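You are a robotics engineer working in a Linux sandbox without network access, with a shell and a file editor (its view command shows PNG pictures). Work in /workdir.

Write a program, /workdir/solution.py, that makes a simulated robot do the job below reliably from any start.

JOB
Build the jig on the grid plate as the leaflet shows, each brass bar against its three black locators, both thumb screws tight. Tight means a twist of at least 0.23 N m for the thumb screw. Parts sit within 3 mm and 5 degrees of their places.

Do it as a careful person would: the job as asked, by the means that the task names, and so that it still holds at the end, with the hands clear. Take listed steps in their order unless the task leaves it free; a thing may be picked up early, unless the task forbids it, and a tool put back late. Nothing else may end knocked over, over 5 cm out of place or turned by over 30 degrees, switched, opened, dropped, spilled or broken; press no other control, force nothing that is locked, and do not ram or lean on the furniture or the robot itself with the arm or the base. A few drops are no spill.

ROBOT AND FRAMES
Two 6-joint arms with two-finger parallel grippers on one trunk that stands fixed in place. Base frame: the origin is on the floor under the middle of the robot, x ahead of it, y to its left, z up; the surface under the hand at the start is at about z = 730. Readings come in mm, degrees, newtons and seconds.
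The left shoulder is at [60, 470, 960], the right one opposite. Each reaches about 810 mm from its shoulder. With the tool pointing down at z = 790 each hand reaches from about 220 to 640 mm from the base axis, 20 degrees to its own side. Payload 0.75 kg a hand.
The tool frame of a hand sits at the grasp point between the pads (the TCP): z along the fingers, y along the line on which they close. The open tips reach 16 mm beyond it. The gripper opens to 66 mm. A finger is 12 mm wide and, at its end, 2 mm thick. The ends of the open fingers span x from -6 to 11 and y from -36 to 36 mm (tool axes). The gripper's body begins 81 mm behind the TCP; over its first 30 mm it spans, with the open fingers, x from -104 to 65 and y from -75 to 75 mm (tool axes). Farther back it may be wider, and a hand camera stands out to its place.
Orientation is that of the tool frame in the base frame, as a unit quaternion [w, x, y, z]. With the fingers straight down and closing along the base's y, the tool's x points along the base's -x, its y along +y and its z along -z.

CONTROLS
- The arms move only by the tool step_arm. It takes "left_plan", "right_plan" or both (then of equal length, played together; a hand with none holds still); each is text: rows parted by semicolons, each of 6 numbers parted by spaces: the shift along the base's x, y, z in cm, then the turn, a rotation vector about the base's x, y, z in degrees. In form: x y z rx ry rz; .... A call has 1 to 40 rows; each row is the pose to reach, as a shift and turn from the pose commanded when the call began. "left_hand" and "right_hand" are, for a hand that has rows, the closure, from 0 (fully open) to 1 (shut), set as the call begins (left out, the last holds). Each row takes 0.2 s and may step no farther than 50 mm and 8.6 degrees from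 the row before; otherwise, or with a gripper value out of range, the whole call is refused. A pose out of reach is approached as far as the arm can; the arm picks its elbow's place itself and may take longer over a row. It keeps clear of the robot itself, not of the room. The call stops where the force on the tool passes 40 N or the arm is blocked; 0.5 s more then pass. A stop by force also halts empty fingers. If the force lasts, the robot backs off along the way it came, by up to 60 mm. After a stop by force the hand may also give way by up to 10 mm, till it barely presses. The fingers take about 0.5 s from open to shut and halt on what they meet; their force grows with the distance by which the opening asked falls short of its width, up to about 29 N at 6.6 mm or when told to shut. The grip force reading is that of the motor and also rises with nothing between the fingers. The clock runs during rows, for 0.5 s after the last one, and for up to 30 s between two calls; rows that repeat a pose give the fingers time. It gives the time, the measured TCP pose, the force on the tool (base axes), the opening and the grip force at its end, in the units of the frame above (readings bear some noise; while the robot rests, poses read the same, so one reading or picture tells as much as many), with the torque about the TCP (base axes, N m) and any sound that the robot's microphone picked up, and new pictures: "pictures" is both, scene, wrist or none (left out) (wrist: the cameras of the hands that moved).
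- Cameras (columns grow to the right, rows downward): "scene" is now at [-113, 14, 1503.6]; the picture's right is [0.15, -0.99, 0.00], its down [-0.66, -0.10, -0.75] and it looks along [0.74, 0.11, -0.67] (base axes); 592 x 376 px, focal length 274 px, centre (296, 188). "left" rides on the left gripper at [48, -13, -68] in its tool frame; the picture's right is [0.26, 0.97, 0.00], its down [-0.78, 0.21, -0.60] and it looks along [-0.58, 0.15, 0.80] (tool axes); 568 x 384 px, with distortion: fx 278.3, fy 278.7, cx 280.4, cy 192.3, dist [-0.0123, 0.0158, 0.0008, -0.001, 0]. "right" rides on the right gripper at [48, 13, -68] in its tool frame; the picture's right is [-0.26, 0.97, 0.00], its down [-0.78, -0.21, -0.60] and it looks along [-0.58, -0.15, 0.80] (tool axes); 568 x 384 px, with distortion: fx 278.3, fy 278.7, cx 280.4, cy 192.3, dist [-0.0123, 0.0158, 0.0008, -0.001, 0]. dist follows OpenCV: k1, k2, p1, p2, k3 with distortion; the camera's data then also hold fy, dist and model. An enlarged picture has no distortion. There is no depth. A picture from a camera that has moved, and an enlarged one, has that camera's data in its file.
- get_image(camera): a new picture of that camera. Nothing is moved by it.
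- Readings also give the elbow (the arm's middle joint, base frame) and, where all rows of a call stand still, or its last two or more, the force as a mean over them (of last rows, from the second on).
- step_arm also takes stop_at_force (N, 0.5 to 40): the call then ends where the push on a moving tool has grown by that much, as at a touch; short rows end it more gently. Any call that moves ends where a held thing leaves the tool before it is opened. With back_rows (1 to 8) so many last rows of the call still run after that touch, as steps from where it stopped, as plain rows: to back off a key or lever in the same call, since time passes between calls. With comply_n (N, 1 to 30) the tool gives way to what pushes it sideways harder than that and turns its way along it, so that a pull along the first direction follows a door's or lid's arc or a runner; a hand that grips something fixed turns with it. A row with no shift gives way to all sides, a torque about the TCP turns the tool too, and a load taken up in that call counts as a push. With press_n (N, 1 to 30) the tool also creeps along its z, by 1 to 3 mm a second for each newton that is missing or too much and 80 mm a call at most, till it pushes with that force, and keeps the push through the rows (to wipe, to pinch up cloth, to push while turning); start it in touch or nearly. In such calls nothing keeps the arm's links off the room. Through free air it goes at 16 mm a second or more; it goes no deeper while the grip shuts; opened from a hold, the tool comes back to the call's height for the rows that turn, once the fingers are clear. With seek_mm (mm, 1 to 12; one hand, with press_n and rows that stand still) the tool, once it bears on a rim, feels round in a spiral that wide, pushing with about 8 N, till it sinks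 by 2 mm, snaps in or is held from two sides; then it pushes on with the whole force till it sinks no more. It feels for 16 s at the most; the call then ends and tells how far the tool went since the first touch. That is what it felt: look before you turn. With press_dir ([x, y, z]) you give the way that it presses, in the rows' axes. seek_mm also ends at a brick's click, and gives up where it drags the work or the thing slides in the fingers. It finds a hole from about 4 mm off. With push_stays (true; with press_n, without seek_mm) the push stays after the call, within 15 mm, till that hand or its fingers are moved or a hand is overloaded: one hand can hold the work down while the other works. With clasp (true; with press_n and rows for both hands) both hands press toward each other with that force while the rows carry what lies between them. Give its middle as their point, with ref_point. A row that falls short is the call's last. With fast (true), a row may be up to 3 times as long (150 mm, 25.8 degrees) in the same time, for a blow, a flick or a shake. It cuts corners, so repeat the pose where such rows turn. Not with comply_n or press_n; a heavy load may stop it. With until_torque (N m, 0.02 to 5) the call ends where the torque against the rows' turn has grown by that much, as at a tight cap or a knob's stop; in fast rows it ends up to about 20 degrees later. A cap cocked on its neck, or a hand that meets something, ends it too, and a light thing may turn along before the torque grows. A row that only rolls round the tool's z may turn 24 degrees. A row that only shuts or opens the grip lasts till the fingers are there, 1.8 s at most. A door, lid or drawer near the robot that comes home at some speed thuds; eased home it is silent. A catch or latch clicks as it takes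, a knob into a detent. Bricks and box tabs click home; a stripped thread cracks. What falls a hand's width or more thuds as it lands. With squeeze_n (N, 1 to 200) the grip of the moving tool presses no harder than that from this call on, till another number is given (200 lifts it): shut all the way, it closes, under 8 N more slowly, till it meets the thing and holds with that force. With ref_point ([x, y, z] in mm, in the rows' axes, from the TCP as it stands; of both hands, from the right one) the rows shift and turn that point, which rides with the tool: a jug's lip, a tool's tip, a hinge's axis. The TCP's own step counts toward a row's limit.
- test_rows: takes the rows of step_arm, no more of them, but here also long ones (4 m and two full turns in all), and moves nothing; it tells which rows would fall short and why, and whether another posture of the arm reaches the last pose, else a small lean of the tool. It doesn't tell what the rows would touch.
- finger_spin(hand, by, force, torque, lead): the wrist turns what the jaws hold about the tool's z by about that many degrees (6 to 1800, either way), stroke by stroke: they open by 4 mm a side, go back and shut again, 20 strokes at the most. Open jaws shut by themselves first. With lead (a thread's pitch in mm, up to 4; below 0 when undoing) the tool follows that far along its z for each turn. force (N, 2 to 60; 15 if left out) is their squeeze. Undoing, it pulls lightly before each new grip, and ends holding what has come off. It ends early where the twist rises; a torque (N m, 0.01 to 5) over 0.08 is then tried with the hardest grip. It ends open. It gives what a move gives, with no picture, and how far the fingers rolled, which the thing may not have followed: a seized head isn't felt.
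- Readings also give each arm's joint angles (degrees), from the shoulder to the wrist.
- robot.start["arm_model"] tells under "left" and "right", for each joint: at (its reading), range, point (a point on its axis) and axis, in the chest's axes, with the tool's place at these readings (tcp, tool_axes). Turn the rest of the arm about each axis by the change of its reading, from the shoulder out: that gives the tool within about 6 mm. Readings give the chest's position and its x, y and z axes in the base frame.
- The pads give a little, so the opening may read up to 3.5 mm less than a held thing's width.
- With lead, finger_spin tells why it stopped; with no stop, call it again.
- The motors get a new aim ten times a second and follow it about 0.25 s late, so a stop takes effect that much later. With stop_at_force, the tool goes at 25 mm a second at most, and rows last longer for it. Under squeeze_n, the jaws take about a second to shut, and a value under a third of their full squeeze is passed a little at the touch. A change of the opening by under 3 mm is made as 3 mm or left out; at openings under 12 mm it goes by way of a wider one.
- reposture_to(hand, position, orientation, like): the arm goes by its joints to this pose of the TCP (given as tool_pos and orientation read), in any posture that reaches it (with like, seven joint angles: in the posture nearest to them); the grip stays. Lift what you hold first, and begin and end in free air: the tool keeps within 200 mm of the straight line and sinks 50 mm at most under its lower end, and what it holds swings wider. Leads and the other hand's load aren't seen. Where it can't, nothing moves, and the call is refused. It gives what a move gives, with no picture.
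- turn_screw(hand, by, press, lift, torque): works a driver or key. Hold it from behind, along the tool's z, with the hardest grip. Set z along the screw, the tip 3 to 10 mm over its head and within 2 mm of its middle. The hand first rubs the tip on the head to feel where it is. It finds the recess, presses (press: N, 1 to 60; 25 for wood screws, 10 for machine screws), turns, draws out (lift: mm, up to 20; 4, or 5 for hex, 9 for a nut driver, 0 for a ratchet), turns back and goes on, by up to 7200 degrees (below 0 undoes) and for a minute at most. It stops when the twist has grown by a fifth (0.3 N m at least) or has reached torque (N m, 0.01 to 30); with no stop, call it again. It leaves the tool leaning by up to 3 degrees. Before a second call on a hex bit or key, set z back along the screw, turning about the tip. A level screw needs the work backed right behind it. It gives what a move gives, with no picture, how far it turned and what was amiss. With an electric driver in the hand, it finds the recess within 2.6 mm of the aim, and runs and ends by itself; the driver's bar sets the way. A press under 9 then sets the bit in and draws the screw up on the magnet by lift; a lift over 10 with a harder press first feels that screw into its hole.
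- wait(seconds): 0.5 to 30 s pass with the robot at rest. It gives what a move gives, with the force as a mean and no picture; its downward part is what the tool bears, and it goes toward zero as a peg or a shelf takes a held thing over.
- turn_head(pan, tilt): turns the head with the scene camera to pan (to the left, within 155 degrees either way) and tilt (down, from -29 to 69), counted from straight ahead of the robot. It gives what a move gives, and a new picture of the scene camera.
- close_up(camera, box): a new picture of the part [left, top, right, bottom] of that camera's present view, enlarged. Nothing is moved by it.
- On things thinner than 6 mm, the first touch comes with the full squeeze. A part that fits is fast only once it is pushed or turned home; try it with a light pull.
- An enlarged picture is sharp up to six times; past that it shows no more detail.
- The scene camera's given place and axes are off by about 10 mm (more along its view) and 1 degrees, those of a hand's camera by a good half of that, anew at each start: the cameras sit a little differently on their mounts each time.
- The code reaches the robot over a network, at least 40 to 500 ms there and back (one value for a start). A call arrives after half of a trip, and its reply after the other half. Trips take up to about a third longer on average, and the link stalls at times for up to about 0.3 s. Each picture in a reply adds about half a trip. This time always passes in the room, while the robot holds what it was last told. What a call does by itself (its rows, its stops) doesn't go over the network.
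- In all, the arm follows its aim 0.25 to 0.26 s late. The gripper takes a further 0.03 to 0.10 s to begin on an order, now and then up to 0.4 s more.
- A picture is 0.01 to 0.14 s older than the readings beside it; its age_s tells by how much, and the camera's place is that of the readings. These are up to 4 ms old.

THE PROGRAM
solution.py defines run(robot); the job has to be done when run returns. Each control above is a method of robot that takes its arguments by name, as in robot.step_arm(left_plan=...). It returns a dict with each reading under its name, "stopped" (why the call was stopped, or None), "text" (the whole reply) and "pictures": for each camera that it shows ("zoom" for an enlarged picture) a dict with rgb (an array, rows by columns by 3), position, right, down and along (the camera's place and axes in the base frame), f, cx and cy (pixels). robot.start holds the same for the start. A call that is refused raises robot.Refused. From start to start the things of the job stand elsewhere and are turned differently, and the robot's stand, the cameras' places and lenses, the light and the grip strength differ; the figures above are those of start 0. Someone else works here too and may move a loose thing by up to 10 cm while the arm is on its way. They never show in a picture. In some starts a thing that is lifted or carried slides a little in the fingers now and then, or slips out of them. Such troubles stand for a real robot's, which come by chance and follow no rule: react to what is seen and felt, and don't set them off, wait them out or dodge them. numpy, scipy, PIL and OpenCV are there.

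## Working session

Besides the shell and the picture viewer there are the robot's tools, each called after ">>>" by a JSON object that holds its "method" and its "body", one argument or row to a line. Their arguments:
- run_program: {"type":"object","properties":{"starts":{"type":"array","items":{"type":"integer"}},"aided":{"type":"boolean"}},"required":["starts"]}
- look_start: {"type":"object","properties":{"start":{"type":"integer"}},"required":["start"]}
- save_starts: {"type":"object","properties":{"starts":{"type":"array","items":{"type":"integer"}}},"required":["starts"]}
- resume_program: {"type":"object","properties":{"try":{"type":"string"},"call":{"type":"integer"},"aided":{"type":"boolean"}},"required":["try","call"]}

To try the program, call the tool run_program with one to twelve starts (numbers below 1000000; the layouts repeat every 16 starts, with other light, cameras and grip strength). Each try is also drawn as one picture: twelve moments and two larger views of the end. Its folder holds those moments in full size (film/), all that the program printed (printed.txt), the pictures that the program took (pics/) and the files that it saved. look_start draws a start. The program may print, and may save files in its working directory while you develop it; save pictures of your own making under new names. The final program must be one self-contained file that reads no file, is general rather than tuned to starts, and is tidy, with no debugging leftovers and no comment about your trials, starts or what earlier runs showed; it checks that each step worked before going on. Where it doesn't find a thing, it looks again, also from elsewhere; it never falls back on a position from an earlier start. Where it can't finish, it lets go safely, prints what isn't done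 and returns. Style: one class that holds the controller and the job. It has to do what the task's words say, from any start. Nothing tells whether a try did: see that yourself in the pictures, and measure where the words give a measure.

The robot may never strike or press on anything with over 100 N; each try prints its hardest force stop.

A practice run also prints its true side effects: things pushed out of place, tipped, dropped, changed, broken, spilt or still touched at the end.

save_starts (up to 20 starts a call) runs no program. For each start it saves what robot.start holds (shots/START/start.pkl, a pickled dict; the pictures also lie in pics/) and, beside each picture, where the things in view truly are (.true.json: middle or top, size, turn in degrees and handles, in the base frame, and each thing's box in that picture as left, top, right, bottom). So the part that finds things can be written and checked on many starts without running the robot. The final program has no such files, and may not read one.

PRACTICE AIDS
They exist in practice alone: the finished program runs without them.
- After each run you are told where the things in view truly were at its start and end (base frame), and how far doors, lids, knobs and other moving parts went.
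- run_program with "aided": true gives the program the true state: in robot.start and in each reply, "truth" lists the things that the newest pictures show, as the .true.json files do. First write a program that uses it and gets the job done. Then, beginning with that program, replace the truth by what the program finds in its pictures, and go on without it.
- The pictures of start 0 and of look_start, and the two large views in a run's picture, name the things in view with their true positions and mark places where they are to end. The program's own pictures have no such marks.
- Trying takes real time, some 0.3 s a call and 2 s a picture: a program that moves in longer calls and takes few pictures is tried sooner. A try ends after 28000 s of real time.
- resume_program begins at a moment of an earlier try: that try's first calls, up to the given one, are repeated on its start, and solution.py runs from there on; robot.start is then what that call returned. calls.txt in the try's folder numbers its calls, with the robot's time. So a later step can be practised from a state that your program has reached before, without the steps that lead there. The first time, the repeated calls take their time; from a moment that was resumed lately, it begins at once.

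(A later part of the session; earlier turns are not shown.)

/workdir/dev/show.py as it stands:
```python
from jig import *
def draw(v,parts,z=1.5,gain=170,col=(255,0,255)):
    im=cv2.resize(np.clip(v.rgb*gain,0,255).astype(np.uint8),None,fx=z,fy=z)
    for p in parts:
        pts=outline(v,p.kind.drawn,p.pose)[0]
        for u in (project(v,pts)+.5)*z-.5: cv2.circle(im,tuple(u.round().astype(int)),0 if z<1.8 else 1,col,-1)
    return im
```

```bash
cd /workdir; cat src/m_control.py src/n_plan.py
```

```text
class Failed(Exception):
    """A step did not work; the caller may try it again."""


class JigBuilder:
    """Drives the arms, finds the parts and builds the jig."""

    PARK = np.array([-25, -28, 118, 0, 90, -25]) * DEG
    LEARNING = np.array([0.5, 0.5, 0.5, 0.3, 0.3, 0.3])
    ERROR_SPREAD = np.r_[np.array([1, 1, 1, 3, 3, 5]) * DEG, 20, 20, 20, np.array([0.5, 0.5, 2]) * DEG,
                         5, 5, 5, [0.4 * DEG] * 3]

    def __init__(self, robot):
        self.robot = robot
        self.reply = robot.start
        self.arms = [self.make_arm(name, sign) for name, sign in (("left", -1), ("right", 1))]
        self.scene = None
        self.parts = []
        self.steps = leaflet_steps()

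    def make_arm(self, name, sign):
        start = self.robot.start
        shoulder = np.add(start["arm_model"][name]["point"][1], start["chest position"])
        arm = Record(name=name, sign=sign, shoulder=shoulder, mount=frame(origin=shoulder), zero=np.zeros(6),
                     tip=np.eye(4), errors=np.zeros(18), sightings=[], white=None, way=np.zeros(6), held=None)
        self.read(arm)
        arm.aim = arm.q + sag_and_friction(sign, arm.q)[0]
        arm.lens = arm.given_lens = inverse(self.tool(arm)) @ camera_pose(start["pictures"][name])
        return arm

    # ------------------------------------------------------------ moving

    def read(self, arm):
        """Takes the joint angles from the last reply, refined by the tool pose that it gives."""
        q = np.array(self.reply[arm.name + "_joint angles"])[READ_JOINTS] * DEG
        turn = Rotation.from_quat(np.roll(self.reply[arm.name + "_orientation"], -1)).as_matrix()
        miss = twist_to(frame(turn, self.reply[arm.name + "_tool_pos"] - arm.shoulder), forward(arm.sign, q))
        weights = 1 / np.array([0.12] * 3 + [0.001] * 3)
        rows = np.vstack([jacobian(arm.sign, q) * weights[:, None], np.eye(6) / 0.0007])
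        arm.q = q + np.linalg.lstsq(rows, np.r_[miss * weights, np.zeros(6)], rcond=None)[0]
        arm.opening = max(self.reply[arm.name + "_gripper_width"], 0.0)

    @staticmethod
    def tool_at(arm, q):
        return arm.mount @ forward(arm.sign, q + arm.zero) @ arm.tip

    def tool(self, arm):
        return self.tool_at(arm, arm.q)

    @staticmethod
    def joints_for(arm, pose):
        return backward(arm.sign, inverse(arm.mount) @ pose @ inverse(arm.tip)) - arm.zero

    @staticmethod
    def joint_room(arm, q):
        """How far the joints are from their limits and from a straight elbow or wrist."""
        room = np.minimum(np.minimum(q, q + arm.zero) - JOINT_LOW, JOINT_HIGH - q)
        return room.min(-1)

    def send(self, arm, aims, opening=None, **options):
        """Plays joint aims as rows, cut finer where they are too long; says whether all went through."""
        start, rows, pending = forward(arm.sign, arm.aim), [arm.aim], list(aims)
        while pending:
            step = twist_to(forward(arm.sign, pending[0]), forward(arm.sign, rows[-1]))
            if length(step[:3]) > 48 or length(step[3:]) > 8.3 * DEG:
                pending.insert(0, (rows[-1] + pending[0]) / 2)
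            else:
                rows.append(pending.pop(0))
        rows = rows[1:]
        if len(rows) > 40:
            half = len(rows) // 2
            return self.send(arm, rows[:half], opening) and self.send(arm, rows[half:], **options)
        twists = [twist_to(forward(arm.sign, row), start) / [10, 10, 10, DEG, DEG, DEG] for row in rows]
        options[arm.name + "_plan"] = ";".join(" ".join("%.4f" % value for value in twist) for twist in twists)
        if opening is not None:
            options[arm.name + "_hand"] = float(np.clip(1 - opening / 66, 0, 1))
        try:
            self.reply = self.robot.step_arm(**options)
        except self.robot.Refused as refusal:
            raise Failed("a move was refused: %s" % refusal)
        self.read(arm)
        arm.aim = rows[-1]
        whole = not self.reply["stopped"] and "out of reach" not in self.reply["text"]
        if not whole:
            arm.aim, arm.way = arm.q + sag_and_friction(arm.sign, arm.q)[0], np.zeros(6)
        if self.reply["stopped"] and "until_torque" not in options:
            raise Failed("the %s arm was stopped: %s" % (arm.name, self.reply["stopped"]))
        return whole

    def follow(self, arm, path, hold=0, learn=True, **options):
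        """Runs through joint postures, with the aims leading by the sag and the friction."""
        aims, last = [], arm.q
        for q in path:
            arm.way = np.where(abs(q - last) > 0.01 * DEG, np.sign(q - last), arm.way)
            sag, friction = sag_and_friction(arm.sign, q)
            aims.append(q + sag + arm.way * friction)
            last = q
        whole = self.send(arm, aims + aims[-1:] * hold, **options)
        if whole and learn:
            arm.aim = arm.aim + self.LEARNING * (arm.q - last)
        return whole

    def swing(self, arm, postures, pace=1.0, **options):
        """Goes through the postures, straight in the joints, starting and ending gently."""
        points = np.vstack([arm.q, *postures])
        fine = np.vstack([np.linspace(a, b, 8, endpoint=False) for a, b in zip(points, points[1:])] + [points[-1]])
        poses = forward(arm.sign, fine)
        steps = np.array([twist_to(b, a) for a, b in zip(poses, poses[1:])])
        cost = np.r_[0, np.cumsum(np.maximum(length(steps[:, :3]) / 40, length(steps[:, 3:]) / (7 * DEG)) + 1e-6)]
        count = int(cost[-1] / pace + 2.7)
        speed = np.minimum(np.minimum(np.arange(count) + 1, count - np.arange(count)) ** 1.5, 5)
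        marks = np.cumsum(speed) / speed.sum() * cost[-1]
        return self.follow(arm, np.transpose([np.interp(marks, cost, joint) for joint in fine.T]), **options)

    def line(self, arm, start, goal):
        """Postures along a straight move of the tool."""
        twist = twist_to(goal, start)
        count = 1 + int(max(length(twist[:3]) / 12, length(twist[3:]) / (6 * DEG)))
        return self.joints_for(arm, np.array([nudged(start, twist * (i + 1) / count) for i in range(count)]))

    def glide(self, arm, *goals, pace=0.4, **options):
        poses = [self.tool(arm), *goals]
        return self.swing(arm, [self.line(arm, a, b) for a, b in zip(poses, poses[1:])], pace, **options)

    # ------------------------------------------------------------ cameras

    def scene_view(self, region):
        """A sharp picture of the region (world points), pieced together from enlargements."""
        scene = self.scene
        pixels = project(scene, region)
        size = np.array(scene.rgb.shape[1::-1])
        zoom = int(np.clip(round(1050 / scene.f), 2, 6))
        low, high = np.maximum(np.floor(pixels.min(0)), 0), np.minimum(np.ceil(pixels.max(0)), size)
        tile = size // zoom
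        counts = np.ceil((high - low) / (tile - 2)).astype(int)
        view = Record(f=scene.f * zoom, centre=(scene.centre - low) * zoom, pose=scene.pose,
                      rgb=np.zeros((*((high - low)[::-1] * zoom).astype(int), 3), np.float32))
        for index in np.transpose(mesh(*map(range, counts))):
            corner = np.minimum(np.maximum(low + index * (tile - 2) - 1, 0), size - tile)
            reply = self.robot.close_up(camera="scene", box=[int(v) for v in (*corner, *(corner + tile))])
            piece = make_view(reply["pictures"]["zoom"], scene.pose, scene.white)
            scale = view.f / piece.f
            cv2.warpAffine(piece.rgb, np.c_[scale * np.eye(2), view.centre - scale * piece.centre],
                           view.rgb.shape[1::-1], view.rgb, cv2.INTER_LINEAR, cv2.BORDER_TRANSPARENT)
        view.blockers = []
        return view

    def hand_view(self, arm):
        """The hand camera's picture from the last reply."""
        tool = self.tool(arm)
        view = make_view(self.reply["pictures"][arm.name], tool @ arm.lens, 200 if arm.white is None else arm.white)
        view.blockers = [(finger_pieces(arm.opening) + finger_pieces(arm.opening, KNUCKLE), tool)]
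        return view

    @staticmethod
    def plate_grey(view):
        spots = PLATE_HOLES + [-15, 0, 0]
        shown = in_picture(view, project(view, spots), 3) & (spots[:, 0] > -60)
        shown &= ~hidden(view.pose[:3, 3], spots, view.blockers, 2.0)
        return np.median(sample(cv2.blur(view.rgb, (3, 3)), project(view, spots[shown])), (0,))

    def find_plate(self):
        """Finds the hole grid with the scene camera, which from then on stays as it is."""
        region = np.transpose(mesh([250, 830], [-600, 600], [730]))
        for pan, tilt in ((0, 48), (0, 42), (15, 50), (-15, 50)):
            picture = self.robot.turn_head(pan=pan, tilt=tilt)["pictures"]["scene"]
            self.scene = make_view(picture, camera_pose(picture))
            self.scene.white = np.full(3, 200.0)
            view = self.scene_view(region)
            pose = locate_grid(view, 730 - TABLE_TOP)
            if pose is not None:
                break
        else:
            raise Failed("the grid plate was not found")
        plate = view.pose @ inverse(pose)
        to_world = inverse(frame(spin(2, heading(plate[:3, 0])), plate[:3, 3]))
        for arm in self.arms:
            arm.mount = arm.first_mount = to_world @ arm.mount
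        view.pose = self.scene.pose = pose
        self.deck = ([box((-400, 170), (-700, 700), (0, 835), "robot")], to_world)
        grey = self.plate_grey(view)
        self.scene.white *= grey
        view.rgb /= grey
        return view

    def add_sighting(self, arm, view, search=False):
        """Pairs the holes in a hand camera's picture with the grid's and fits the arm's errors anew."""
        holes = BORES[in_picture(view, project(view, BORES), -80 if search else 0)]
        blobs = hole_blobs(view)
        blobs = blobs[(rays(view, blobs)[:, 2] < -0.1) & (abs(on_level(view, blobs, 0)[:, :2]) < [170, 260]).all(1)]
        if len(blobs) < 8 or len(holes) < 8:
            return False
        start = search_holes(view, blobs) if search else view.pose
        _, used, paired = match_holes(view, blobs, holes, start, (5, 3, 1.5, 1))
        if len(used) < max(8, 0.55 * len(blobs)):
            return False
        arm.sightings.append((arm.q, holes[used], (blobs[paired] - view.centre) / view.f))
        postures = np.array([sighting[0] for sighting in arm.sightings])
        points, seen = (np.vstack([sighting[k] for sighting in arm.sightings]) for k in (1, 2))
        owner = np.concatenate([np.full(len(s[1]), index) for index, s in enumerate(arm.sightings)])
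        spread = np.where(owner == owner[-1], 0.3, 1.0)[:, None] / view.f

        def misfit(errors):
            values = errors * self.ERROR_SPREAD
            arm.zero, arm.mount = values[:6], nudged(arm.first_mount, values[6:12])
            arm.lens = inverse(arm.tip) @ nudged(arm.given_lens, values[12:])
            local = carry(inverse(self.tool_at(arm, postures) @ arm.lens)[owner], points[:, None])[:, 0]
            return np.r_[((local[:, :2] / local[:, 2:] - seen) / spread).ravel(), errors]

        arm.errors = least_squares(misfit, arm.errors, max_nfev=10).x
        misfit(arm.errors)
        return True

    def calibrate(self, arm):
        """Learns the arm's errors from views of the plate, and where its camera sees the fingers."""
        outward = heading(-arm.mount[:3, 3])
        fingers = []
        looks = [(30, 0, 22, 190), (60, -35, 20, 150), (40, 40, 30, 150), (0, 15, 45, 110), (20, -20, 40, 80),
                 (130, -65, 5, 150), (230, -10, 5, 190), (150, 65, 25, 170), (50, 0, 30, 70)]
        for index, (y, swing, tilt, distance) in enumerate(looks * 2):
            if index >= len(looks) and len(arm.sightings) >= 7:
                break
            distance += 30 * (index >= len(looks))
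            options = []
            for extra in range(0, 25, 3):
                pose = pointing([-15, -arm.sign * y, 0], outward + arm.sign * swing * DEG, (tilt + extra) * DEG)
                options.append(self.joints_for(arm, pose @ frame(origin=(0, 0, -distance))))
            options = [q for q in options if self.joint_room(arm, q) > 4 * DEG]
            if not options or (len(arm.sightings) < 2 and distance < 140):
                continue
            self.swing(arm, [options[0]], hold=2, opening=66 if index % 2 == 0 else 50, pictures="wrist")
            if self.add_sighting(arm, self.hand_view(arm), search=len(arm.sightings) < 3):
                fingers.append((self.reply["pictures"][arm.name], arm.opening, self.plate_grey(self.hand_view(arm))))
        if len(arm.sightings) < 5:
            raise Failed("the %s hand's camera does not find the plate" % arm.name)
        arm.white = 200 * np.median([grey for _, _, grey in fingers], 0)
        self.find_fingers(arm, fingers)

    def find_fingers(self, arm, pictures):
        poses = []
        for picture, opening, _ in pictures:
            view = make_view(picture, arm.lens, arm.white)
            view.blockers = [(finger_pieces(opening, [(z + 4, *rest) for z, *rest in FINGER[1:3]]), ORIGIN)]
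            pose, support = fit_shape(finger_pieces(opening, FINGER[:2]), np.eye(4), [view],
                                      lambda pose: twist_to(pose, np.eye(4)) / ([2] * 3 + [0.2 * DEG] * 3), (9, 6, 3, 2, 2))
            poses.append(twist_to(pose, np.eye(4)))
        arm.tip = nudged(np.eye(4), np.median(poses, 0))
        arm.lens = inverse(arm.tip) @ arm.lens


    # ------------------------------------------------------------ planning

    def obstacles(self, *but):
        """Everything that the hand must keep clear of."""
        return [(FIXTURES, ORIGIN), self.deck] + [(part.kind.pieces, part.pose) for part in self.parts
                                                  if not any(part is other for other in but)]

    def reach_cost(self, arm, tools, hover, stay, slack=0.0):
        """How awkward these tool poses and the ones above them are; infinite where out of reach."""
        low, high = (self.joints_for(arm, shifted(tools, rise * Z)) for rise in (0, hover))
        room = np.minimum(self.joint_room(arm, low), self.joint_room(arm, high))
        cost = (ramp(room, 20 * DEG, 0) * 1.6) ** 2 + stay * ramp(abs(high - arm.q).max(-1), 0, 40 * DEG)
        return np.where((room > (3 - slack) * DEG) & (abs(high - low).max(-1) < 40 * DEG), cost, np.inf)

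    def rate_holds(self, arm, kind, pose, holds, obstacles, stay=0.0, slack=0.0):
        """For each hold on a part in this pose: its cost, the best tool pose for it and the opening."""
        tools = pose @ spins(kind) @ holds[:, None]
        cost, opening = 12 * tools[..., 2, 1] ** 2, np.zeros(tools.shape[:2])
        cost[(tools[..., 2, 2] > 0.04 * slack - 0.4) | (cost > 4 + slack)] = np.inf
        free = np.isfinite(cost)
        cost[free] += self.reach_cost(arm, tools[free], kind.hover, stay, slack)
        free = np.isfinite(cost)
        if free.any():
            gap = distance(carry(tools[free], HAND_BODY), obstacles, 16.0).min(1)
            cost[free] += np.where(gap > 3 - slack, (1 - gap / 16) ** 2 * 4, np.inf)
            free = np.isfinite(cost)
        if free.any():
            plays = np.array([18, 12, 7])
            gaps = [distance(carry(tools[free], finger_points(kind.width + play)), obstacles, 5.0).min(1)
                    for play in (*plays, 0)]
            gaps = np.minimum(gaps[:-1], gaps[-1])
            costs = np.where(gaps > 0.3 - slack, (1 - gaps / 5) ** 2 * 3, np.inf) + np.array([[0], [0.3], [1.5]])
            cost[free] += costs.min(0)
            opening[free] = kind.width + plays[costs.argmin(0)]
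        best = np.arange(len(holds)), cost.argmin(1)
        return Record(cost=cost[best], tool=tools[best], opening=opening[best])

    def free_spots(self, part):
        """Places on the table before the board with room to put the part down, left, middle and right."""
        spots = np.transpose(mesh(np.arange(-230, -139, 15), np.arange(-390, 391, 15), [TABLE_TOP]))
        room = distance(spots + 6 * Z, [(FIXTURES[1:], ORIGIN)] + self.obstacles(part)[1:], 75.0)
        return [spots[np.argmax(room - 0.1 * length(spots[:, :2] - [-160, y]))] for y in (-260, 0, 260)]

    def plan_move(self, part, goal, stay=0.0):
        """The first hold of the cheapest way to bring the part to the goal, putting it down between if need be."""
        kind, obstacles = part.kind, self.obstacles(part)
        holds, weakness = grips(kind.name)
        places = [Record(pose=part.pose), goal]
        for detour in (False, True):
            if detour:
                places += [rest for spot in self.free_spots(part) for rest in resting_poses(kind, spot)]
            for place in places[2 * detour:]:
                place.rates = [self.rate_holds(arm, kind, place.pose, holds, obstacles, stay * (place is places[0]))
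                               for arm in self.arms]
            costs = np.array([[rate.cost for rate in place.rates] for place in places])
            moves = (costs[:, None] + costs + weakness).reshape(len(places), len(places), -1)
            legs = moves.min(2) + [0, 0, *(3 + place.risk for place in places[2:])]
            onward = dijkstra(np.where(np.isfinite(legs), legs + 0.01, 0).T, indices=1)
            first = 1 + np.argmin((legs[0] + onward)[1:])
            total = legs[0, first] + onward[first]
            if total < (np.inf if detour else 9):
                which, hold = divmod(moves[0, first].argmin(), len(holds))
                rate = places[0].rates[which]
                return Record(arm=self.arms[which], cost=total, tool=rate.tool[hold], opening=rate.opening[hold],
                              goal=places[first])
            if not np.isfinite(costs[0]).any():
                return None
        return None

    def plan_turn(self, part, stay=0.0):
        """A hold askew to a long part that lies out of reach: shutting the jaws turns it to where it can be taken."""
        if part.kind.is_round:
            return None
        kind, obstacles, plans = part.kind, self.obstacles(part), []
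        holds, weakness = grips(kind.name)
        places = carry(holds, [PINCH])[:, 0, 0].round()
        for angle, place in zip(*mesh(np.outer([-1, 1], [15, 25, 33, 40, 45, 50]).ravel() * DEG, [-24, -12, 0, 12, 24])):
            turned = nudged(part.pose @ frame(origin=place * X), np.r_[0, 0, 0, angle * Z]) @ frame(origin=-place * X)
            central = places == place
            crowded = ramp(distance(carry(turned, kind.skin) + 3 * Z, obstacles).min(), 2, -10)
            for arm in self.arms:
                rate = self.rate_holds(arm, kind, turned, holds[central], obstacles, stay)
                fingers = carry(rate.tool, finger_points(66))
                gap, straddle = (distance(fingers, bodies, 6.0).min(1) for bodies in (obstacles, [(kind.pieces, part.pose)]))
                cost = rate.cost + weakness[central] + 8 * crowded + 3 * ramp(straddle, 6, 0) ** 2
                cost[(gap < 0.3) | (straddle < 1.5)] = np.inf
                plans.append(Record(arm=arm, cost=cost.min(), tool=rate.tool[cost.argmin()], opening=66, goal=None,
                                    turned=turned))
        plan = min(plans, key=lambda plan: plan.cost)
        return plan if np.isfinite(plan.cost) else None

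    def travel(self, arm, goal, **options):
        """Goes to a posture by the lowest way that keeps the hand and its load clear."""
        for other in self.arms:
            if other is not arm and abs(other.q - self.PARK).max() > 8 * DEG:
                self.travel(other, self.PARK)
        points = np.vstack([HAND_BODY, finger_points(arm.opening)]
                           + ([carry(arm.held.in_hand, arm.held.kind.skin)] if arm.held else []))
        obstacles, ways = self.obstacles(arm.held), []
        for rise in (0, 4, 8, 13, 20):
            for tuck in (0, 12):
                lift = np.array([0, -rise - tuck, 1.5 * tuck, 0, 0, 0]) * DEG
                way = [np.minimum(q + lift, JOINT_HIGH) for q in (arm.q, goal)] * bool(rise) + [goal]
                postures = np.vstack([np.linspace(a, b, 14) for a, b in zip([arm.q] + way, way)])
                tools = self.tool_at(arm, postures)
                gaps = distance(carry(tools, points), obstacles).min(1)
                ends = np.minimum(*(gaps[k] + 0.15 * length(tools[:, :3, 3] - tools[k, :3, 3]) for k in (0, -1)))
                ways.append((min((gaps - np.minimum(ends - 3, 22)).min(), 0), -len(ways), way))
                if ways[-1][0] == 0:
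                    return self.swing(arm, way, **options)
        return self.swing(arm, max(ways)[2], 0.6, **options)
```

```bash
cd /workdir; cat src/o_actions.py src/q_main.py
```

```text
    # ------------------------------------------------------------ handling

    def settle(self, arm, goal, within, point=PINCH, tries=4):
        """Corrects till a point that rides with the tool is over its place; says whether it got there."""
        for left in range(tries, -1, -1):
            miss = carry(self.tool(arm), [point])[0] - carry(goal, [point])[0]
            if length(miss * [1, 1, 0.5]) < within:
                return True
            if left:
                self.follow(arm, [self.joints_for(arm, goal)], hold=2)
        return False

    def set_jaws(self, arm, opening, rows=5, **options):
        return self.send(arm, [arm.aim] * rows, opening, **options)

    def snap(self, arm):
        """A new picture of the hand's camera, with the arm at rest."""
        self.send(arm, [arm.aim], pictures="wrist")
        return self.hand_view(arm)

    def look_at(self, arm, part, view):
        """Finds the part anew in a hand camera's view."""
        supports = self.obstacles(part)
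        view.blockers = view.blockers + supports
        middle = carry(part.pose, [part.kind.middle])[0]
        coarse = weigh_colours(crop(view, middle, part.kind.radius + 45), {piece.colour for piece in part.kind.pieces})
        return locate(part.kind, view, coarse, project(coarse, middle).round(), supports, 20, [part])[0]

    def look_in_hand(self, arm, view):
        """Fits the held part to the view; returns how well it is borne out."""
        part, tool = arm.held, self.tool(arm)
        along = 2 if part.kind.is_round else 0
        expected = part.in_hand
        view.blockers = view.blockers + self.obstacles(part)

        def prior(pose):
            local = inverse(tool) @ pose
            middle = carry(local, [part.kind.middle])[0]
            drift = twist_to(pose, start) / ([5] * 3 + [10 * DEG] * 3)
            return np.r_[middle[1] / 0.7, local[1, along] / (2 * DEG), drift]

        best = (0.0, tool @ expected)
        for pivot in np.array([0, 15, -15, 35, -35, 60, -60, 85, -85]) * DEG:
            start = tool @ frame(spin(1, pivot), PINCH) @ frame(origin=-PINCH) @ expected
            pose, support = fit_shape(part.kind.drawn, start, [view], prior, (14, 9, 6, 4, 3, 2))
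            best = max(best, (support - 0.12 * bool(pivot), pose), key=lambda pair: pair[0])
            if best[0] > 0.5:
                break
        part.in_hand = inverse(tool) @ best[1]
        return best[0]

    def inspect(self, arm, part):
        """Corrects the part's pose by the newest picture of the hand's camera."""
        seen = self.look_at(arm, part, self.hand_view(arm))
        if seen.fill < 0.15 or seen.support < 0.35:
            raise Failed("the %s is not where it was" % part.kind.name)
        vars(part).update(vars(seen))

    @staticmethod
    def grips_as(arm, part):
        return -4.5 < arm.opening - part.kind.width < 1.5

    def check_held(self, arm):
        """Makes sure, by the newest reading and picture, that the part is in the hand, and how it sits."""
        if not self.grips_as(arm, arm.held) or self.look_in_hand(arm, self.hand_view(arm)) < 0.3:
            raise Failed("the %s is not held well" % arm.held.kind.name)

    def stand_off(self, arm, tool, part):
        """A clear pose over the tool's from which the hand's camera has the whole part in view."""
        backs, rises = mesh(np.array([1, 0.5, 0]) * part.kind.radius, [30, 45, 65])
        poses = shifted(tool, np.outer(rises, Z) - np.outer(backs, (tool @ arm.lens)[:3, 2]))
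        gaps = distance(carry(poses, np.vstack([HAND_BODY, finger_points(66)])), self.obstacles()).min(1)
        room = self.joint_room(arm, self.joints_for(arm, poses)) / DEG
        return poses[np.argmax(np.minimum(gaps, 12) + 3 * np.minimum(room, 4) + backs / 25 - rises / 20)]

    def approach(self, part, slot):
        """Brings a hand to where it sees the part, and plans its hold from there."""
        last = None
        for _ in range(5):
            stay = 4 * (last is not None)
            plan = self.plan_move(part, slot, stay) or self.plan_turn(part, stay)
            if plan is None:
                raise Failed("no hand can take the %s" % part.kind.name)
            arm = plan.arm
            posture = self.joints_for(arm, self.stand_off(arm, plan.tool, part))
            if arm is last and abs(posture - arm.q).max() < 20 * DEG:
                return plan
            self.travel(arm, posture, hold=2, opening=min(plan.opening + 14, 66), pictures="wrist")
            self.inspect(arm, part)
            last = arm
        raise Failed("the %s is not seen clearly" % part.kind.name)

    def grip(self, plan, part):
        """Lowers the open fingers round the part and shuts them."""
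        arm, above = plan.arm, shifted(plan.tool, 22 * Z)
        level = shifted(plan.tool, max(self.tool(arm)[2, 3] - plan.tool[2, 3] - 10, 23) * Z)
        self.glide(arm, level, above, hold=2, opening=plan.opening)
        self.settle(arm, above, 1.5)
        self.glide(arm, plan.tool, pace=0.25, hold=2)
        if not self.settle(arm, plan.tool, 1.3, tries=2) and length(twist_to(plan.tool, self.tool(arm))[:3]) > 4:
            raise Failed("the fingers did not get round the %s" % part.kind.name)
        self.set_jaws(arm, 0)

    def lift(self, arm, part):
        if not self.grips_as(arm, part):
            raise Failed("the fingers missed the %s" % part.kind.name)
        arm.held, part.in_hand = part, inverse(self.tool(arm)) @ part.pose
        self.glide(arm, shifted(self.tool(arm), part.kind.hover * Z), hold=2, pictures="wrist")
        self.check_held(arm)

    def hold_for(self, arm, goal, stay=0.0):
        """The tool pose and the opening with which to leave the held part at the goal."""
        part = arm.held
        rate = self.rate_holds(arm, part.kind, goal.pose, inverse(part.in_hand)[None], self.obstacles(part), stay, 2.5)
        if not np.isfinite(rate.cost[0]):
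            raise Failed("the %s can't be put down as it is held" % part.kind.name)
        return rate.tool[0], rate.opening[0]

    def hover_over(self, arm, goal, look=True):
        """Brings the held part over the goal and looks at both; returns what hold_for gives then."""
        above = shifted(self.hold_for(arm, goal)[0], arm.held.kind.hover * Z)
        self.travel(arm, self.joints_for(arm, above), hold=2, pictures="wrist")
        if look:
            self.add_sighting(arm, self.hand_view(arm))
            self.check_held(arm)
        return self.hold_for(arm, goal, stay=4)

    def held_pose(self, arm):
        return self.tool(arm) @ arm.held.in_hand

    def release(self, arm, opening):
        arm.held.pose, part, arm.held = self.held_pose(arm), arm.held, None
        self.withdraw(arm, part, opening)

    def withdraw(self, arm, part, opening):
        """Opens the jaws, lifts the hand off the part and takes a picture of it."""
        self.set_jaws(arm, opening, rows=3)
        tool = self.tool(arm)
        away = self.stand_off(arm, tool, part)
        self.glide(arm, shifted(tool, max(away[2, 3] - tool[2, 3] - 10, 23) * Z), away, hold=2, pictures="wrist")

    def enter(self, arm, pose, mouth):
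        """Lowers the held part, turned as in that pose, till its tip is in the hole with that mouth."""
        part = arm.held
        inward = unit((arm.mount[:3, 3] - mouth) * [1, 1, 0])
        tip = part.kind.foot * Z
        for attempt in range(14):
            offset = 0.7 * inward + spin(2, 2.4 * attempt) @ X * 0.6 * np.sqrt(max(attempt - 2, 0))
            tool = frame(pose[:3, :3], mouth + offset - pose[:3, :3] @ tip) @ inverse(part.in_hand)
            self.glide(arm, shifted(tool, 3 * Z), hold=2, **({"pictures": "wrist"} if attempt % 2 else {}))
            if attempt % 2:
                self.add_sighting(arm, self.hand_view(arm))
                self.check_held(arm)
            self.settle(arm, shifted(tool, 3 * Z), 0.7, carry(part.in_hand, [tip])[0])
            self.glide(arm, shifted(tool, -7 * Z), pace=0.2, hold=2, learn=False)
            if carry(self.held_pose(arm), [tip])[0, 2] < mouth[2] - 2:
                return
        raise Failed("the %s did not find its hole" % part.kind.name)

    def seat_peg(self, arm, slot):
        tool, opening = self.hover_over(arm, slot)
        self.enter(arm, tool @ arm.held.in_hand, slot.pose[:3, 3])
        for push in (3, 8, 14):
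            self.glide(arm, shifted(tool, -push * Z), pace=0.2, hold=2, learn=False)
            if self.held_pose(arm)[2, 3] < 1.0:
                break
        self.glide(arm, tool, hold=1, learn=False)
        self.release(arm, opening)

    def lay_bar(self, arm, slot):
        """Sets the bar on its pads a little clear of the locators and slides it against them."""
        tool, opening = self.hover_over(arm, slot)
        toward = np.array([1, -np.sign(slot.pose[1, 3]), 0])
        self.glide(arm, shifted(tool, 20 * Z - 3 * toward), hold=2)
        self.settle(arm, shifted(tool, 20 * Z - 3 * toward), 1.2)
        self.glide(arm, shifted(tool, Z - 3 * toward), pace=0.2, hold=2)
        self.glide(arm, shifted(tool, 5 * toward - Z), pace=0.1, hold=2, learn=False)
        self.release(arm, opening)

    def put_down(self, arm, goal, look=True):
        tool, opening = self.hover_over(arm, goal, look)
        self.glide(arm, shifted(tool, 3 * Z), hold=2)
        self.settle(arm, shifted(tool, 3 * Z), 0.7)
        self.glide(arm, shifted(tool, -1.5 * Z), pace=0.1, hold=2, learn=False)
        self.release(arm, opening)

    def start_screw(self, arm, slot):
        """Puts the screw through the strap's hole and stands it in the mouth of the thread."""
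        strap = min((part for part in self.parts if part.kind is STRAP),
                    key=lambda part: length(part.pose[:3, 3] - slot.pose[:3, 3]))
        tool, opening = self.hover_over(arm, slot)
        self.inspect(arm, strap)
        self.enter(arm, tool @ arm.held.in_hand, carry(strap.pose, [STRAP.high * Z])[0])
        tool = self.hold_for(arm, slot, stay=4)[0]
        self.glide(arm, shifted(tool, 10 * Z), pace=0.25, hold=2)
        self.settle(arm, shifted(tool, 10 * Z), 0.7)
        self.glide(arm, shifted(tool, Z), pace=0.2, hold=2, learn=False)
        if self.held_pose(arm)[2, 3] > slot.pose[2, 3] + 9:
            raise Failed("the thumb screw does not go through the strap")
        self.release(arm, opening)

    def stroke_arc(self, arm, screw):
        """Tool poses round the screw's head, clockwise, over as wide an angle as the arm can turn it."""
        head, arcs = screw.pose[:3, 3] * [1, 1, 0] + 53 * Z, []
        azimuths = heading(head - arm.mount[:3, 3]) + np.arange(90, -91, -5) * DEG
        for tilt in np.arange(12, 55, 4) * DEG:
            tools = pointing(head, azimuths, tilt) @ frame(origin=-PINCH)
            free = self.joint_room(arm, self.joints_for(arm, shifted(tools, 5 * Z))) > 6 * DEG
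            free &= distance(carry(tools, HAND_BODY), self.obstacles()).min(1) > 8
            arcs += [tools[run][free[run]] for run in np.split(np.arange(len(free)), np.flatnonzero(~free))]
        return max(arcs, key=len)

    def head_pose(self, arm, screw, slot):
        """Where the newest picture shows the head of a screw that stands in the slot."""
        start = frame(origin=(*slot.pose[:2, 3], screw.pose[2, 3]))
        return fit_shape([SCREW.drawn[0], SCREW.drawn[-1]], start, [self.hand_view(arm)],
                         lambda pose: twist_to(pose, start) / [0.5, 0.5, 3, 0.01, 0.01, 0.01])

    def tighten(self, screw, slot):
        """Turns the screw in, stroke by stroke, till three strokes in a row meet the twist that counts as tight."""
        arm, arc = max(((arm, self.stroke_arc(arm, screw)) for arm in self.arms), key=lambda pair: len(pair[1]))
        if len(arc) < 8:
            raise Failed("no hand can turn the thumb screw")
        middle, place, stops, heights = carry(arc[0], [PINCH])[0], len(arc) // 2, 0, []
        self.travel(arm, self.joints_for(arm, shifted(arc[place], 35 * Z)), opening=48)
        self.glide(arm, shifted(arc[place], (screw.pose[2, 3] - 40) * Z))
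        while stops < 3:
            back = shifted(arc[place::-1], (screw.pose[2, 3] - 40) * Z)
            self.swing(arm, self.joints_for(arm, back), hold=2, pictures="wrist")
            screw.pose, support = self.head_pose(arm, screw, slot)
            heights.append(screw.pose[2, 3] - slot.pose[2, 3])
            turned = int(720 / 5 / len(arc))
            if support < 0.3 or (len(heights) > 2 * turned and heights[-2 * turned] - heights[-1] < 0.6):
                raise Failed("the thumb screw does not draw in")
            centre = (screw.pose if heights[-1] < 3 else slot.pose)[:3, 3] * [1, 1, 0] + (53 + heights[-1]) * Z
            stroke = shifted(arc, centre - middle)
            self.settle(arm, stroke[0], 1.0, tries=3)
            self.set_jaws(arm, 0, rows=4)
            if not self.grips_as(arm, screw):
                raise Failed("the fingers missed the thumb screw")
            postures = self.joints_for(arm, shifted(stroke, -(3 if heights[-1] > 3 else 1) * Z))
            free = self.swing(arm, postures, hold=1, learn=False, until_torque=TIGHT + 0.02)
            place, stops = np.argmin(length(postures - arm.q)), 0 if free else stops + 1
            if not free and heights[-1] < 1.8 and stops < 3:
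                self.swing(arm, postures[place:place + 9], 0.5, hold=1, learn=False)
                place = np.argmin(length(postures - arm.q))
            self.set_jaws(arm, 46, rows=2)
        self.withdraw(arm, screw, 48)
        if heights[-1] > 1.8:
            raise Failed("the thumb screw binds before it is down")

    def set_aside(self, arm):
        """Puts the held part down on the table, as steadily as the hold allows."""
        part, places = arm.held, []
        for spot in self.free_spots(part):
            places += resting_poses(part.kind, spot)
            for tilt in (0, 25):
                turn = (pointing(spot, heading(spot - arm.mount[:3, 3]), tilt * DEG) @ part.in_hand)[:3, :3]
                places.append(Record(pose=touching(part.kind, turn, spot + 4 * Z), risk=12))
        holds, obstacles = inverse(part.in_hand)[None], self.obstacles(part)
        self.put_down(arm, min(places, key=lambda place: place.risk + self.rate_holds(
            arm, part.kind, place.pose, holds, obstacles, 1, 2.5).cost[0]), look=False)

    def clear(self, arm):
        """Gets the hand away from the work and empty, whatever it was doing."""
        if arm.held and arm.opening < 4:
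            arm.held = None
        if not arm.held and arm.opening > 4:
            self.set_jaws(arm, min(arm.opening + 8, 66), rows=3)
        rise = (arm.held.kind.hover if arm.held else 45) * (self.tool(arm)[2, 3] < 90)
        if rise:
            self.glide(arm, shifted(self.tool(arm), rise * Z), hold=1)
        if arm.held:
            self.set_aside(arm)

    # ------------------------------------------------------------ the job

    def slots(self):
        return [slot for step in self.steps for slot in step]

    def loose_parts(self, kind):
        return [part for part in self.parts if part.kind is kind and all(slot.part is not part for slot in self.slots())]

    def park(self):
        for arm in self.arms:
            if abs(arm.q - self.PARK).max() > 8 * DEG:
                self.travel(arm, self.PARK)

    def survey(self):
        """Finds all loose parts anew with the scene camera."""
        self.park()
        view = self.scene_view(np.transpose(mesh([-260, 230], [-560, 560], [TABLE_TOP, 20])))
        self.parts = [slot.part for slot in self.slots() if slot.part]
        view.blockers = [body for body in self.obstacles() if body is not self.deck]
        wanted = [(kind, sum(slot.kind is kind and not slot.part for slot in self.slots())) for kind in KINDS]
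        self.parts += find_parts(view, [entry for entry in wanted if entry[1]], self.parts, view.blockers)

    def fill(self, slot):
        """Brings a part into the slot."""
        parts = self.loose_parts(slot.kind)
        if not parts:
            raise Failed("no loose %s is seen" % slot.kind.name)
        part = max(parts, key=lambda part: part.pose[1, 3] * np.sign(slot.pose[1, 3]))
        if slot.kind is not SCREW or length(part.pose[:2, 3] - slot.pose[:2, 3]) > 5:
            self.bring(part, slot)
        if slot.kind is SCREW:
            self.tighten(part, slot)
        if length(part.pose[:3, 3] - slot.pose[:3, 3]) > 2.5:
            raise Failed("the %s does not sit in its place" % part.kind.name)
        slot.part = part

    def bring(self, part, slot):
        """Takes the part to the slot, turning it or handing it over by way of the table where need be."""
        finish = {BAR.name: self.lay_bar, STRAP.name: self.put_down, SCREW.name: self.start_screw}
        for _ in range(6):
            plan = self.approach(part, slot)
            self.grip(plan, part)
            if plan.goal is None:
                part.pose = plan.turned
                self.withdraw(plan.arm, part, 66)
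            else:
                self.lift(plan.arm, part)
                leave = finish.get(part.kind.name, self.seat_peg) if plan.goal is slot else self.put_down
                leave(plan.arm, plan.goal)
                part.stance = plan.goal.stance
            if plan.goal is slot and part.kind is SCREW:
                return
            self.inspect(plan.arm, part)
            if plan.goal is slot:
                return
        raise Failed("the %s can't be turned the right way" % part.kind.name)

    def recover(self):
        """Empties both hands and takes them out of the way."""
        for arm in self.arms:
            for attempt in range(4):
                try:
                    if arm.held or abs(arm.q - self.PARK).max() > 8 * DEG:
                        self.clear(arm)
                        self.travel(arm, self.PARK)
                    break
                except Failed as trouble:
                    print("while clearing the hand:", trouble)

    def build(self):
        """Fills the slots in the leaflet's order; after a mishap it looks at everything anew."""
        fresh = False
        while True:
            empty = [(number, slot.failures // 2, index, slot) for number, step in enumerate(self.steps)
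                     for index, slot in enumerate(step) if not slot.part]
            if not empty:
                return
            slot = min(empty)[-1]
            if slot.failures >= 8:
                raise Failed("gave up on a %s" % slot.kind.name)
            try:
                if not fresh:
                    self.survey()
                self.fill(slot)
                fresh = True
            except Failed as trouble:
                print(trouble)
                slot.failures, fresh = slot.failures + 1, False
                self.recover()

    def get_ready(self):
        for arm in self.arms:
            self.swing(arm, [self.PARK])
        self.find_plate()
        for arm in self.arms:
            self.calibrate(arm)
            self.swing(arm, [self.PARK])

    def do_job(self):
        try:
            self.get_ready()
            self.build()
            self.park()
        except Failed as trouble:
            print("stopped:", trouble)
            self.recover()
        for slot in self.slots():
            if not slot.part:
                print("not done: %s at (%.0f, %.0f) on the plate" % (slot.kind.name, *slot.pose[:2, 3]))


def run(robot):
    JigBuilder(robot).do_job()
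```

```bash
cd /workdir; cat dev/lg.sh; cat dev/km.py; cat dev/h.py; ls runs; ls runs/026_start3 | head -30; sh dev/lg.sh 026_start3 540 800
```

```text
#!/bin/sh
# lg.sh RUN from to : log lines by call number
awk -v a=$2 -v z=$3 '{ if (match($0,/c[0-9]+ t/)) n=substr($0,RSTART+1,RLENGTH-3)+0 } n>=a && n<=z' /workdir/runs/$1/log.txt | sed 's/  */ /g' | cut -c1-${4:-150}
import sys,glob,cv2,numpy as np
# km.py RUN cols scale call...   montage of k-pictures
run,cols,sc=sys.argv[1],int(sys.argv[2]),float(sys.argv[3]); ims=[]
for c in sys.argv[4:]:
    r,c=c.split(':') if ':' in c else (run,c)
    for f in sorted(glob.glob('/workdir/runs/%s/k%04d_*.jpg'%(r,int(c)))):
        im=cv2.resize(cv2.imread(f)[::-1,::-1],(int(852*sc),int(576*sc)),interpolation=cv2.INTER_AREA); cv2.putText(im,f.split('/')[-1][1:-4],(3,14),0,.45,(0,255,255),1); ims.append(im)
while len(ims)%cols: ims.append(ims[0]*0)
cv2.imwrite('/workdir/pics/a.png',np.vstack([np.hstack(ims[i:i+cols]) for i in range(0,len(ims),cols)]))
"""dev harness"""
from jig import *
from show import draw
import pickle, time, sys
np.set_printoptions(precision=2,suppress=True,linewidth=200)
KN={k.name:k for k in KINDS}
class Pk(pickle.Pickler):
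    def persistent_id(s,o):
        if o is FIXTURES: return 'FIX'
        for k in KINDS:
            if o is k: return k.name
            if o is k.pieces: return 'p:'+k.name
class Up(pickle.Unpickler):
    def persistent_load(s,i): return FIXTURES if i=='FIX' else KN[i[2:]].pieces if i[:2]=='p:' else KN[i]
def dump(o,p):
    with open(p,'wb') as f: Pk(f).dump(o)
def undump(p): return Up(open(p,'rb')).load()
def save(b,p='state.pkl'): dump({k:v for k,v in vars(b).items() if k!='robot'},p)
def load(robot,p,cls=None):
    cls=cls or JigBuilder; b=cls.__new__(cls); vars(b).update(undump(p if p[0]=='/' else '/workdir/runs/'+p)); b.robot=robot; return b
def put(name,im): cv2.imwrite(name,im[...,::-1])
def tilt(pose): return np.arccos(pose[2,2].clip(-1,1))/DEG
def ps(p): return '%s %s t%.0f y%.0f %s f%.2f s%.2f'%(p.kind.name,p.pose[:3,3].round(1),tilt(p.pose),heading(p.pose[:3,2 if p.kind.is_round else 0])/DEG,p.stance,p.fill,p.support)
002_start1
003_start0
004_start0
005_start0
006_start0
007_start0
007_start1
007_start2
007_start3
007_start4
007_start5
007_start6
007_start7
008_start10
008_start11
008_start12
008_start13
008_start14
008_start15
008_start8
008_start9
009_start3
010_start0
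010_start5
010_start7
011_start12
011_start3
012_start0
012_start5
012_start7
013_start5
013_start7
014_start5
014_start7
015_start0
015_start10
015_start3
015_start5
016_start5
017_start5
018_start5
019_start5
020_start5
021_start5
022_start5
023_start5
024_start5
025_start5
026_start0
026_start10
026_start3
026_start5
calls.txt
film
film.png
k0035_survey.jpg
k0036_look.jpg
k0036_look.pkl
k0042_hand.jpg
k0042_hand.pkl
k0043_hand.jpg
k0043_hand.pkl
k0051_look.jpg
k0051_look.pkl
k0053_look.jpg
k0053_look.pkl
k0057_hand.jpg
k0057_hand.pkl
k0058_hand.jpg
k0058_hand.pkl
k0067_look.jpg
k0067_look.pkl
k0069_look.jpg
k0069_look.pkl
k0075_hand.jpg
k0075_hand.pkl
k0076_hand.jpg
k0076_hand.pkl
k0086_look.jpg
k0086_look.pkl
k0088_look.jpg
k0088_look.pkl
 c544 t1391 glide miss (-0.1 0.4 0.4) (-0.2 -0.0 0.2) F (2.1 -2.5 2.8) part (-185.0 -12.3 -19.1)
c553 t1400 survey 1.8s 20
 thumb screw [ -32. -389.8 -6.6] t78 y-97 askew f0.71 s0.62
 thumb screw [-182.6 -12.5 -18.6] t78 y86 askew f0.66 s0.61
c553 t1400 FILL thumb screw (0.0 90.0 40.0)
 plan left c0.0 tilt43 az-96 op48 direct 0.4s
 c554 t1409 look thumb screw [-182.1 -12.9 -18.9] t78 y87 askew f0.65 s0.64 d (0.4 -0.5 -0.3) 0.5s
 plan left c0.5 tilt43 az-95 op48 direct 0.4s
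 c558 t1419 hand s0.58 w28.6 (0.8 -0.3 -1.1) 0.2deg
 c559 t1426 hand s0.68 w28.6 (-0.1 0.4 -1.8) 0.2deg
 c559 t1426 look strap [-0.2 91. 28.1] t0 y90 level f0.19 s0.73 d (0.0 0.9 0.8) 0.5s
 c563 t1433 glide miss (-0.0 -0.4 -0.8) (-0.1 0.1 -0.1) F (0.5 -1.3 2.7) part (-0.9 91.1 78.3)
 c565 t1437 glide miss (-0.4 -0.6 3.9) (-0.2 0.2 -0.2) F (-3.3 3.1 9.0) part (-0.5 89.4 45.0)
 c570 t1450 head (1.2 89.6 44.7) s0.70
 c575 t1463 sent True Tz 0.17 g 31.1 
 c577 t1470 head (0.9 89.9 44.1) s0.71
 c580 t1481 sent True Tz 0.17 g 30.8 
 c582 t1488 head (1.3 90.0 43.7) s0.73
 c586 t1499 sent True Tz 0.18 g 30.8 
 c588 t1506 head (1.0 90.0 43.1) s0.72
 c591 t1515 sent True Tz 0.16 g 30.9 
 c593 t1522 head (1.2 89.7 42.5) s0.74
 c598 t1534 sent True Tz 0.15 g 30.9 
 c600 t1541 head (1.0 90.0 41.9) s0.73
 c603 t1550 sent True Tz 0.14 g 31.0 
 c605 t1557 head (0.9 89.8 41.5) s0.71
 c610 t1570 sent True Tz 0.17 g 31.1 
 c612 t1577 head (1.6 89.5 41.1) s0.70
 c617 t1590 sent True Tz 0.17 g 30.5 
 c619 t1597 head (1.1 89.8 40.6) s0.72
 c624 t1608 sent True Tz 0.2 g 30.4 
 c626 t1615 head (1.2 89.5 40.1) s0.72
 c630 t1626 sent True Tz 0.17 g 31.2 
 c632 t1633 head (1.6 89.3 39.7) s0.71
 c635 t1644 sent True Tz 0.45 g 31.2 
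 c637 t1651 head (1.5 89.4 39.4) s0.72
 c642 t1664 sent True Tz 0.44 g 30.2 
 c644 t1671 head (1.3 89.7 39.6) s0.73
 c648 t1679 sent False Tz -0.26 g 31.2 stopped in row 7 (le 
 c651 t1688 head (1.6 89.4 39.4) s0.72
 c654 t1698 sent True Tz 0.43 g 31.3 
 c656 t1705 head (1.5 89.4 39.1) s0.69
 c661 t1713 sent False Tz -0.27 g 30.5 stopped in row 5 (le 
 c664 t1722 head (0.8 89.1 40.3) s0.37
c664 t1722 FAILED the thumb screw does not draw in
c673 t1730 survey 4.5s 19
 thumb screw [ -32.9 -387.4 -6.6] t78 y-96 askew f0.68 s0.68
c673 t1730 FILL thumb screw (0.0 -90.0 40.0)
 plan right c0.6 tilt43 az78 op48 direct 0.5s
 c674 t1741 look thumb screw [ -31.8 -387.8 -7.1] t79 y-94 askew f0.67 s0.77 d (1.1 -0.3 -0.6) 0.7s
 plan right c1.0 tilt44 az87 op48 direct 0.5s
 c678 t1752 hand s0.72 w28.7 (1.4 -0.8 -1.5) 1.1deg
 c679 t1758 hand s0.71 w28.7 (0.2 -0.1 -0.1) 0.2deg
 c679 t1758 look strap [ -0.2 -90.2 28.1] t0 y92 level f0.25 s0.89 d (-0.1 -0.9 0.4) 0.5s
 c685 t1767 glide miss (0.7 -0.1 -0.6) (-0.0 0.1 0.2) F (0.3 1.2 2.9) part (-0.1 -90.7 78.5)
 c688 t1772 glide miss (1.1 -0.3 3.6) (0.1 -0.3 0.1) F (-7.8 -8.9 7.1) part (1.2 -90.2 44.6)
 c693 t1785 head (-0.3 -89.9 44.1) s0.72
 c697 t1797 sent True Tz 0.12 g 31.0 
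 c699 t1805 head (-0.1 -89.9 43.6) s0.70
 c702 t1814 sent True Tz 0.12 g 31.1 
 c704 t1823 head (-0.1 -89.8 43.1) s0.68
 c706 t1833 sent True Tz 0.16 g 31.3 
 c708 t1841 head (-0.4 -89.8 42.3) s0.72
 c711 t1851 sent True Tz 0.17 g 30.9 
 c713 t1859 head (-0.5 -89.9 41.7) s0.72
 c717 t1873 sent True Tz 0.2 g 31.4 
 c719 t1881 head (-0.3 -89.8 41.2) s0.70
 c723 t1893 sent True Tz 0.17 g 31.3 
 c725 t1901 head (-0.2 -90.0 40.4) s0.71
 c730 t1914 sent True Tz 0.16 g 31.4 
 c732 t1922 head (-0.5 -89.9 39.7) s0.70
 c734 t1932 sent True Tz 0.16 g 31.0 
 c736 t1940 head (-0.4 -89.8 39.0) s0.71
 c740 t1948 sent False Tz -0.32 g 31.1 stopped in row 7 (ri 
 c743 t1957 head (-0.3 -89.9 39.2) s0.70
 c746 t1971 sent True Tz 0.4 g 31.0 
 c748 t1979 head (-0.4 -90.0 39.1) s0.72
 c751 t1983 sent False Tz -0.33 g 31.2 stopped in row 4 (ri 
 c754 t1991 head (-0.4 -89.9 39.2) s0.67
 c759 t1998 sent False Tz -0.31 g 31.6 stopped in row 4 (ri 
 c762 t2006 head (-0.7 -90.1 39.1) s0.69
c762 t2006 FAILED the thumb screw does not draw in
c771 t2015 survey 4.2s 18
c771 t2015 FILL thumb screw (0.0 -90.0 40.0)
c771 t2015 FAILED no loose thumb screw is seen
c777 t2015 survey 4.3s 18
c777 t2015 FILL thumb screw (0.0 90.0 40.0)
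c777 t2015 FAILED no loose thumb screw is seen
c783 t2015 survey 4.3s 18
c783 t2015 FILL thumb screw (0.0 90.0 40.0)
c783 t2015 FAILED no loose thumb screw is seen
c789 t2015 survey 4.4s 18
c789 t2015 FILL thumb screw (0.0 -90.0 40.0)
c789 t2015 FAILED no loose thumb screw is seen
c795 t2015 survey 4.2s 18
c795 t2015 FILL thumb screw (0.0 -90.0 40.0)
c795 t2015 FAILED no loose thumb screw is seen
```

```bash
cd /workdir; sh dev/lg.sh 026_start5 400 530 | grep -v "glide miss"; sed -n '630,665p' runs/026_start3/calls.txt | cut -c1-260
```

```text
 c402 t996 sent True Tz 0.07 g 33.0 
 c404 t1003 head (1.3 89.7 39.3) s0.71
 c407 t1013 sent False Tz -0.38 g 33.0 stopped in row 20 (l 
 c410 t1024 head (1.1 89.8 39.3) s0.72
 c413 t1028 sent False Tz -0.43 g 32.8 stopped in row 3 (le 
 c416 t1035 head (1.3 89.8 39.3) s0.73
 c419 t1042 sent False Tz -0.28 g 32.8 stopped in row 11 (l 
c422 t1048 FILL thumb screw (0.0 -90.0 40.0)
 plan right c0.0 tilt10 az2 op48 direct 0.7s
 c424 t1056 look thumb screw [ 2.2 -370.1 25.8] t0 y10 seated f0.61 s0.70 d (1.0 -0.1 -0.3) 0.6s
 plan right c0.6 tilt15 az-1 op48 direct 0.7s
 c429 t1067 hand s0.65 w28.8 (0.5 -0.1 -0.6) 0.2deg
 c430 t1070 hand s0.67 w28.8 (0.2 -0.0 -0.2) 0.1deg
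 c430 t1070 look strap [ -0.2 -92.1 26.9] t0 y89 level f0.84 s0.68 d (0.1 -1.9 -0.3) 0.5s
 c442 t1094 head (-0.0 -90.0 43.8) s0.67
 c447 t1110 sent True Tz 0.19 g 32.6 
 c449 t1119 head (0.0 -90.0 43.3) s0.68
 c452 t1131 sent True Tz 0.18 g 32.8 
 c454 t1139 head (-0.0 -89.8 42.5) s0.70
 c457 t1149 sent True Tz 0.2 g 32.7 
 c459 t1157 head (-0.1 -90.0 41.9) s0.66
 c462 t1171 sent True Tz 0.18 g 32.7 
 c464 t1180 head (-0.2 -90.0 41.3) s0.67
 c467 t1189 sent True Tz 0.16 g 32.5 
 c469 t1198 head (-0.2 -90.0 40.8) s0.68
 c472 t1207 sent True Tz 0.17 g 32.9 
 c474 t1215 head (-0.2 -90.0 39.9) s0.67
 c478 t1230 sent True Tz 0.25 g 33.0 
 c480 t1238 head (-0.3 -89.9 39.7) s0.62
 c485 t1255 sent True Tz 0.18 g 32.7 
 c487 t1262 head (-0.3 -90.0 38.6) s0.64
 c491 t1274 sent True Tz 0.43 g 32.9 
 c493 t1282 head (-0.2 -90.0 38.8) s0.69
 c496 t1286 sent False Tz -0.68 g 33.0 stopped in row 3 (ri 
 c499 t1295 head (-0.2 -90.0 38.8) s0.62
 c503 t1310 sent True Tz 0.6 g 32.9 
 c505 t1318 head (-0.3 -90.0 38.7) s0.64
 c508 t1323 sent False Tz -0.51 g 32.7 stopped in row 5 (ri 
 c511 t1331 head (-0.4 -89.9 38.7) s0.67
 c516 t1345 sent True Tz 0.64 g 33.3 
 c518 t1353 head (-0.4 -90.0 38.6) s0.65
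c518 t1353 FAILED the thumb screw does not draw in
c527 t1362 survey 4.4s 19
c527 t1362 FILL thumb screw (0.0 -90.0 40.0)
c527 t1362 FAILED no loose thumb screw is seen
630 1626.1 s step_arm
631 1627.4 s step_arm
632 1633.1 s step_arm
633 1634.5 s step_arm
634 1636.2 s step_arm
635 1643.8 s step_arm
636 1645.1 s step_arm
637 1650.8 s step_arm
638 1652.2 s step_arm
639 1653.5 s step_arm
640 1654.8 s step_arm
641 1656.5 s step_arm
642 1664.4 s step_arm
643 1665.7 s step_arm
644 1671.4 s step_arm
645 1672.9 s step_arm
646 1674.2 s step_arm
647 1675.9 s step_arm
648 1678.7 s step_arm
649 1682.6 s step_arm
650 1684.0 s step_arm
651 1687.7 s step_arm
652 1689.1 s step_arm
653 1690.8 s step_arm
654 1697.9 s step_arm
655 1699.2 s step_arm
656 1704.9 s step_arm
657 1706.3 s step_arm
658 1707.6 s step_arm
659 1708.9 s step_arm
660 1710.6 s step_arm
661 1713.4 s step_arm
662 1717.1 s step_arm
663 1718.4 s step_arm
664 1721.8 s step_arm
665 1723.4 s step_arm
```

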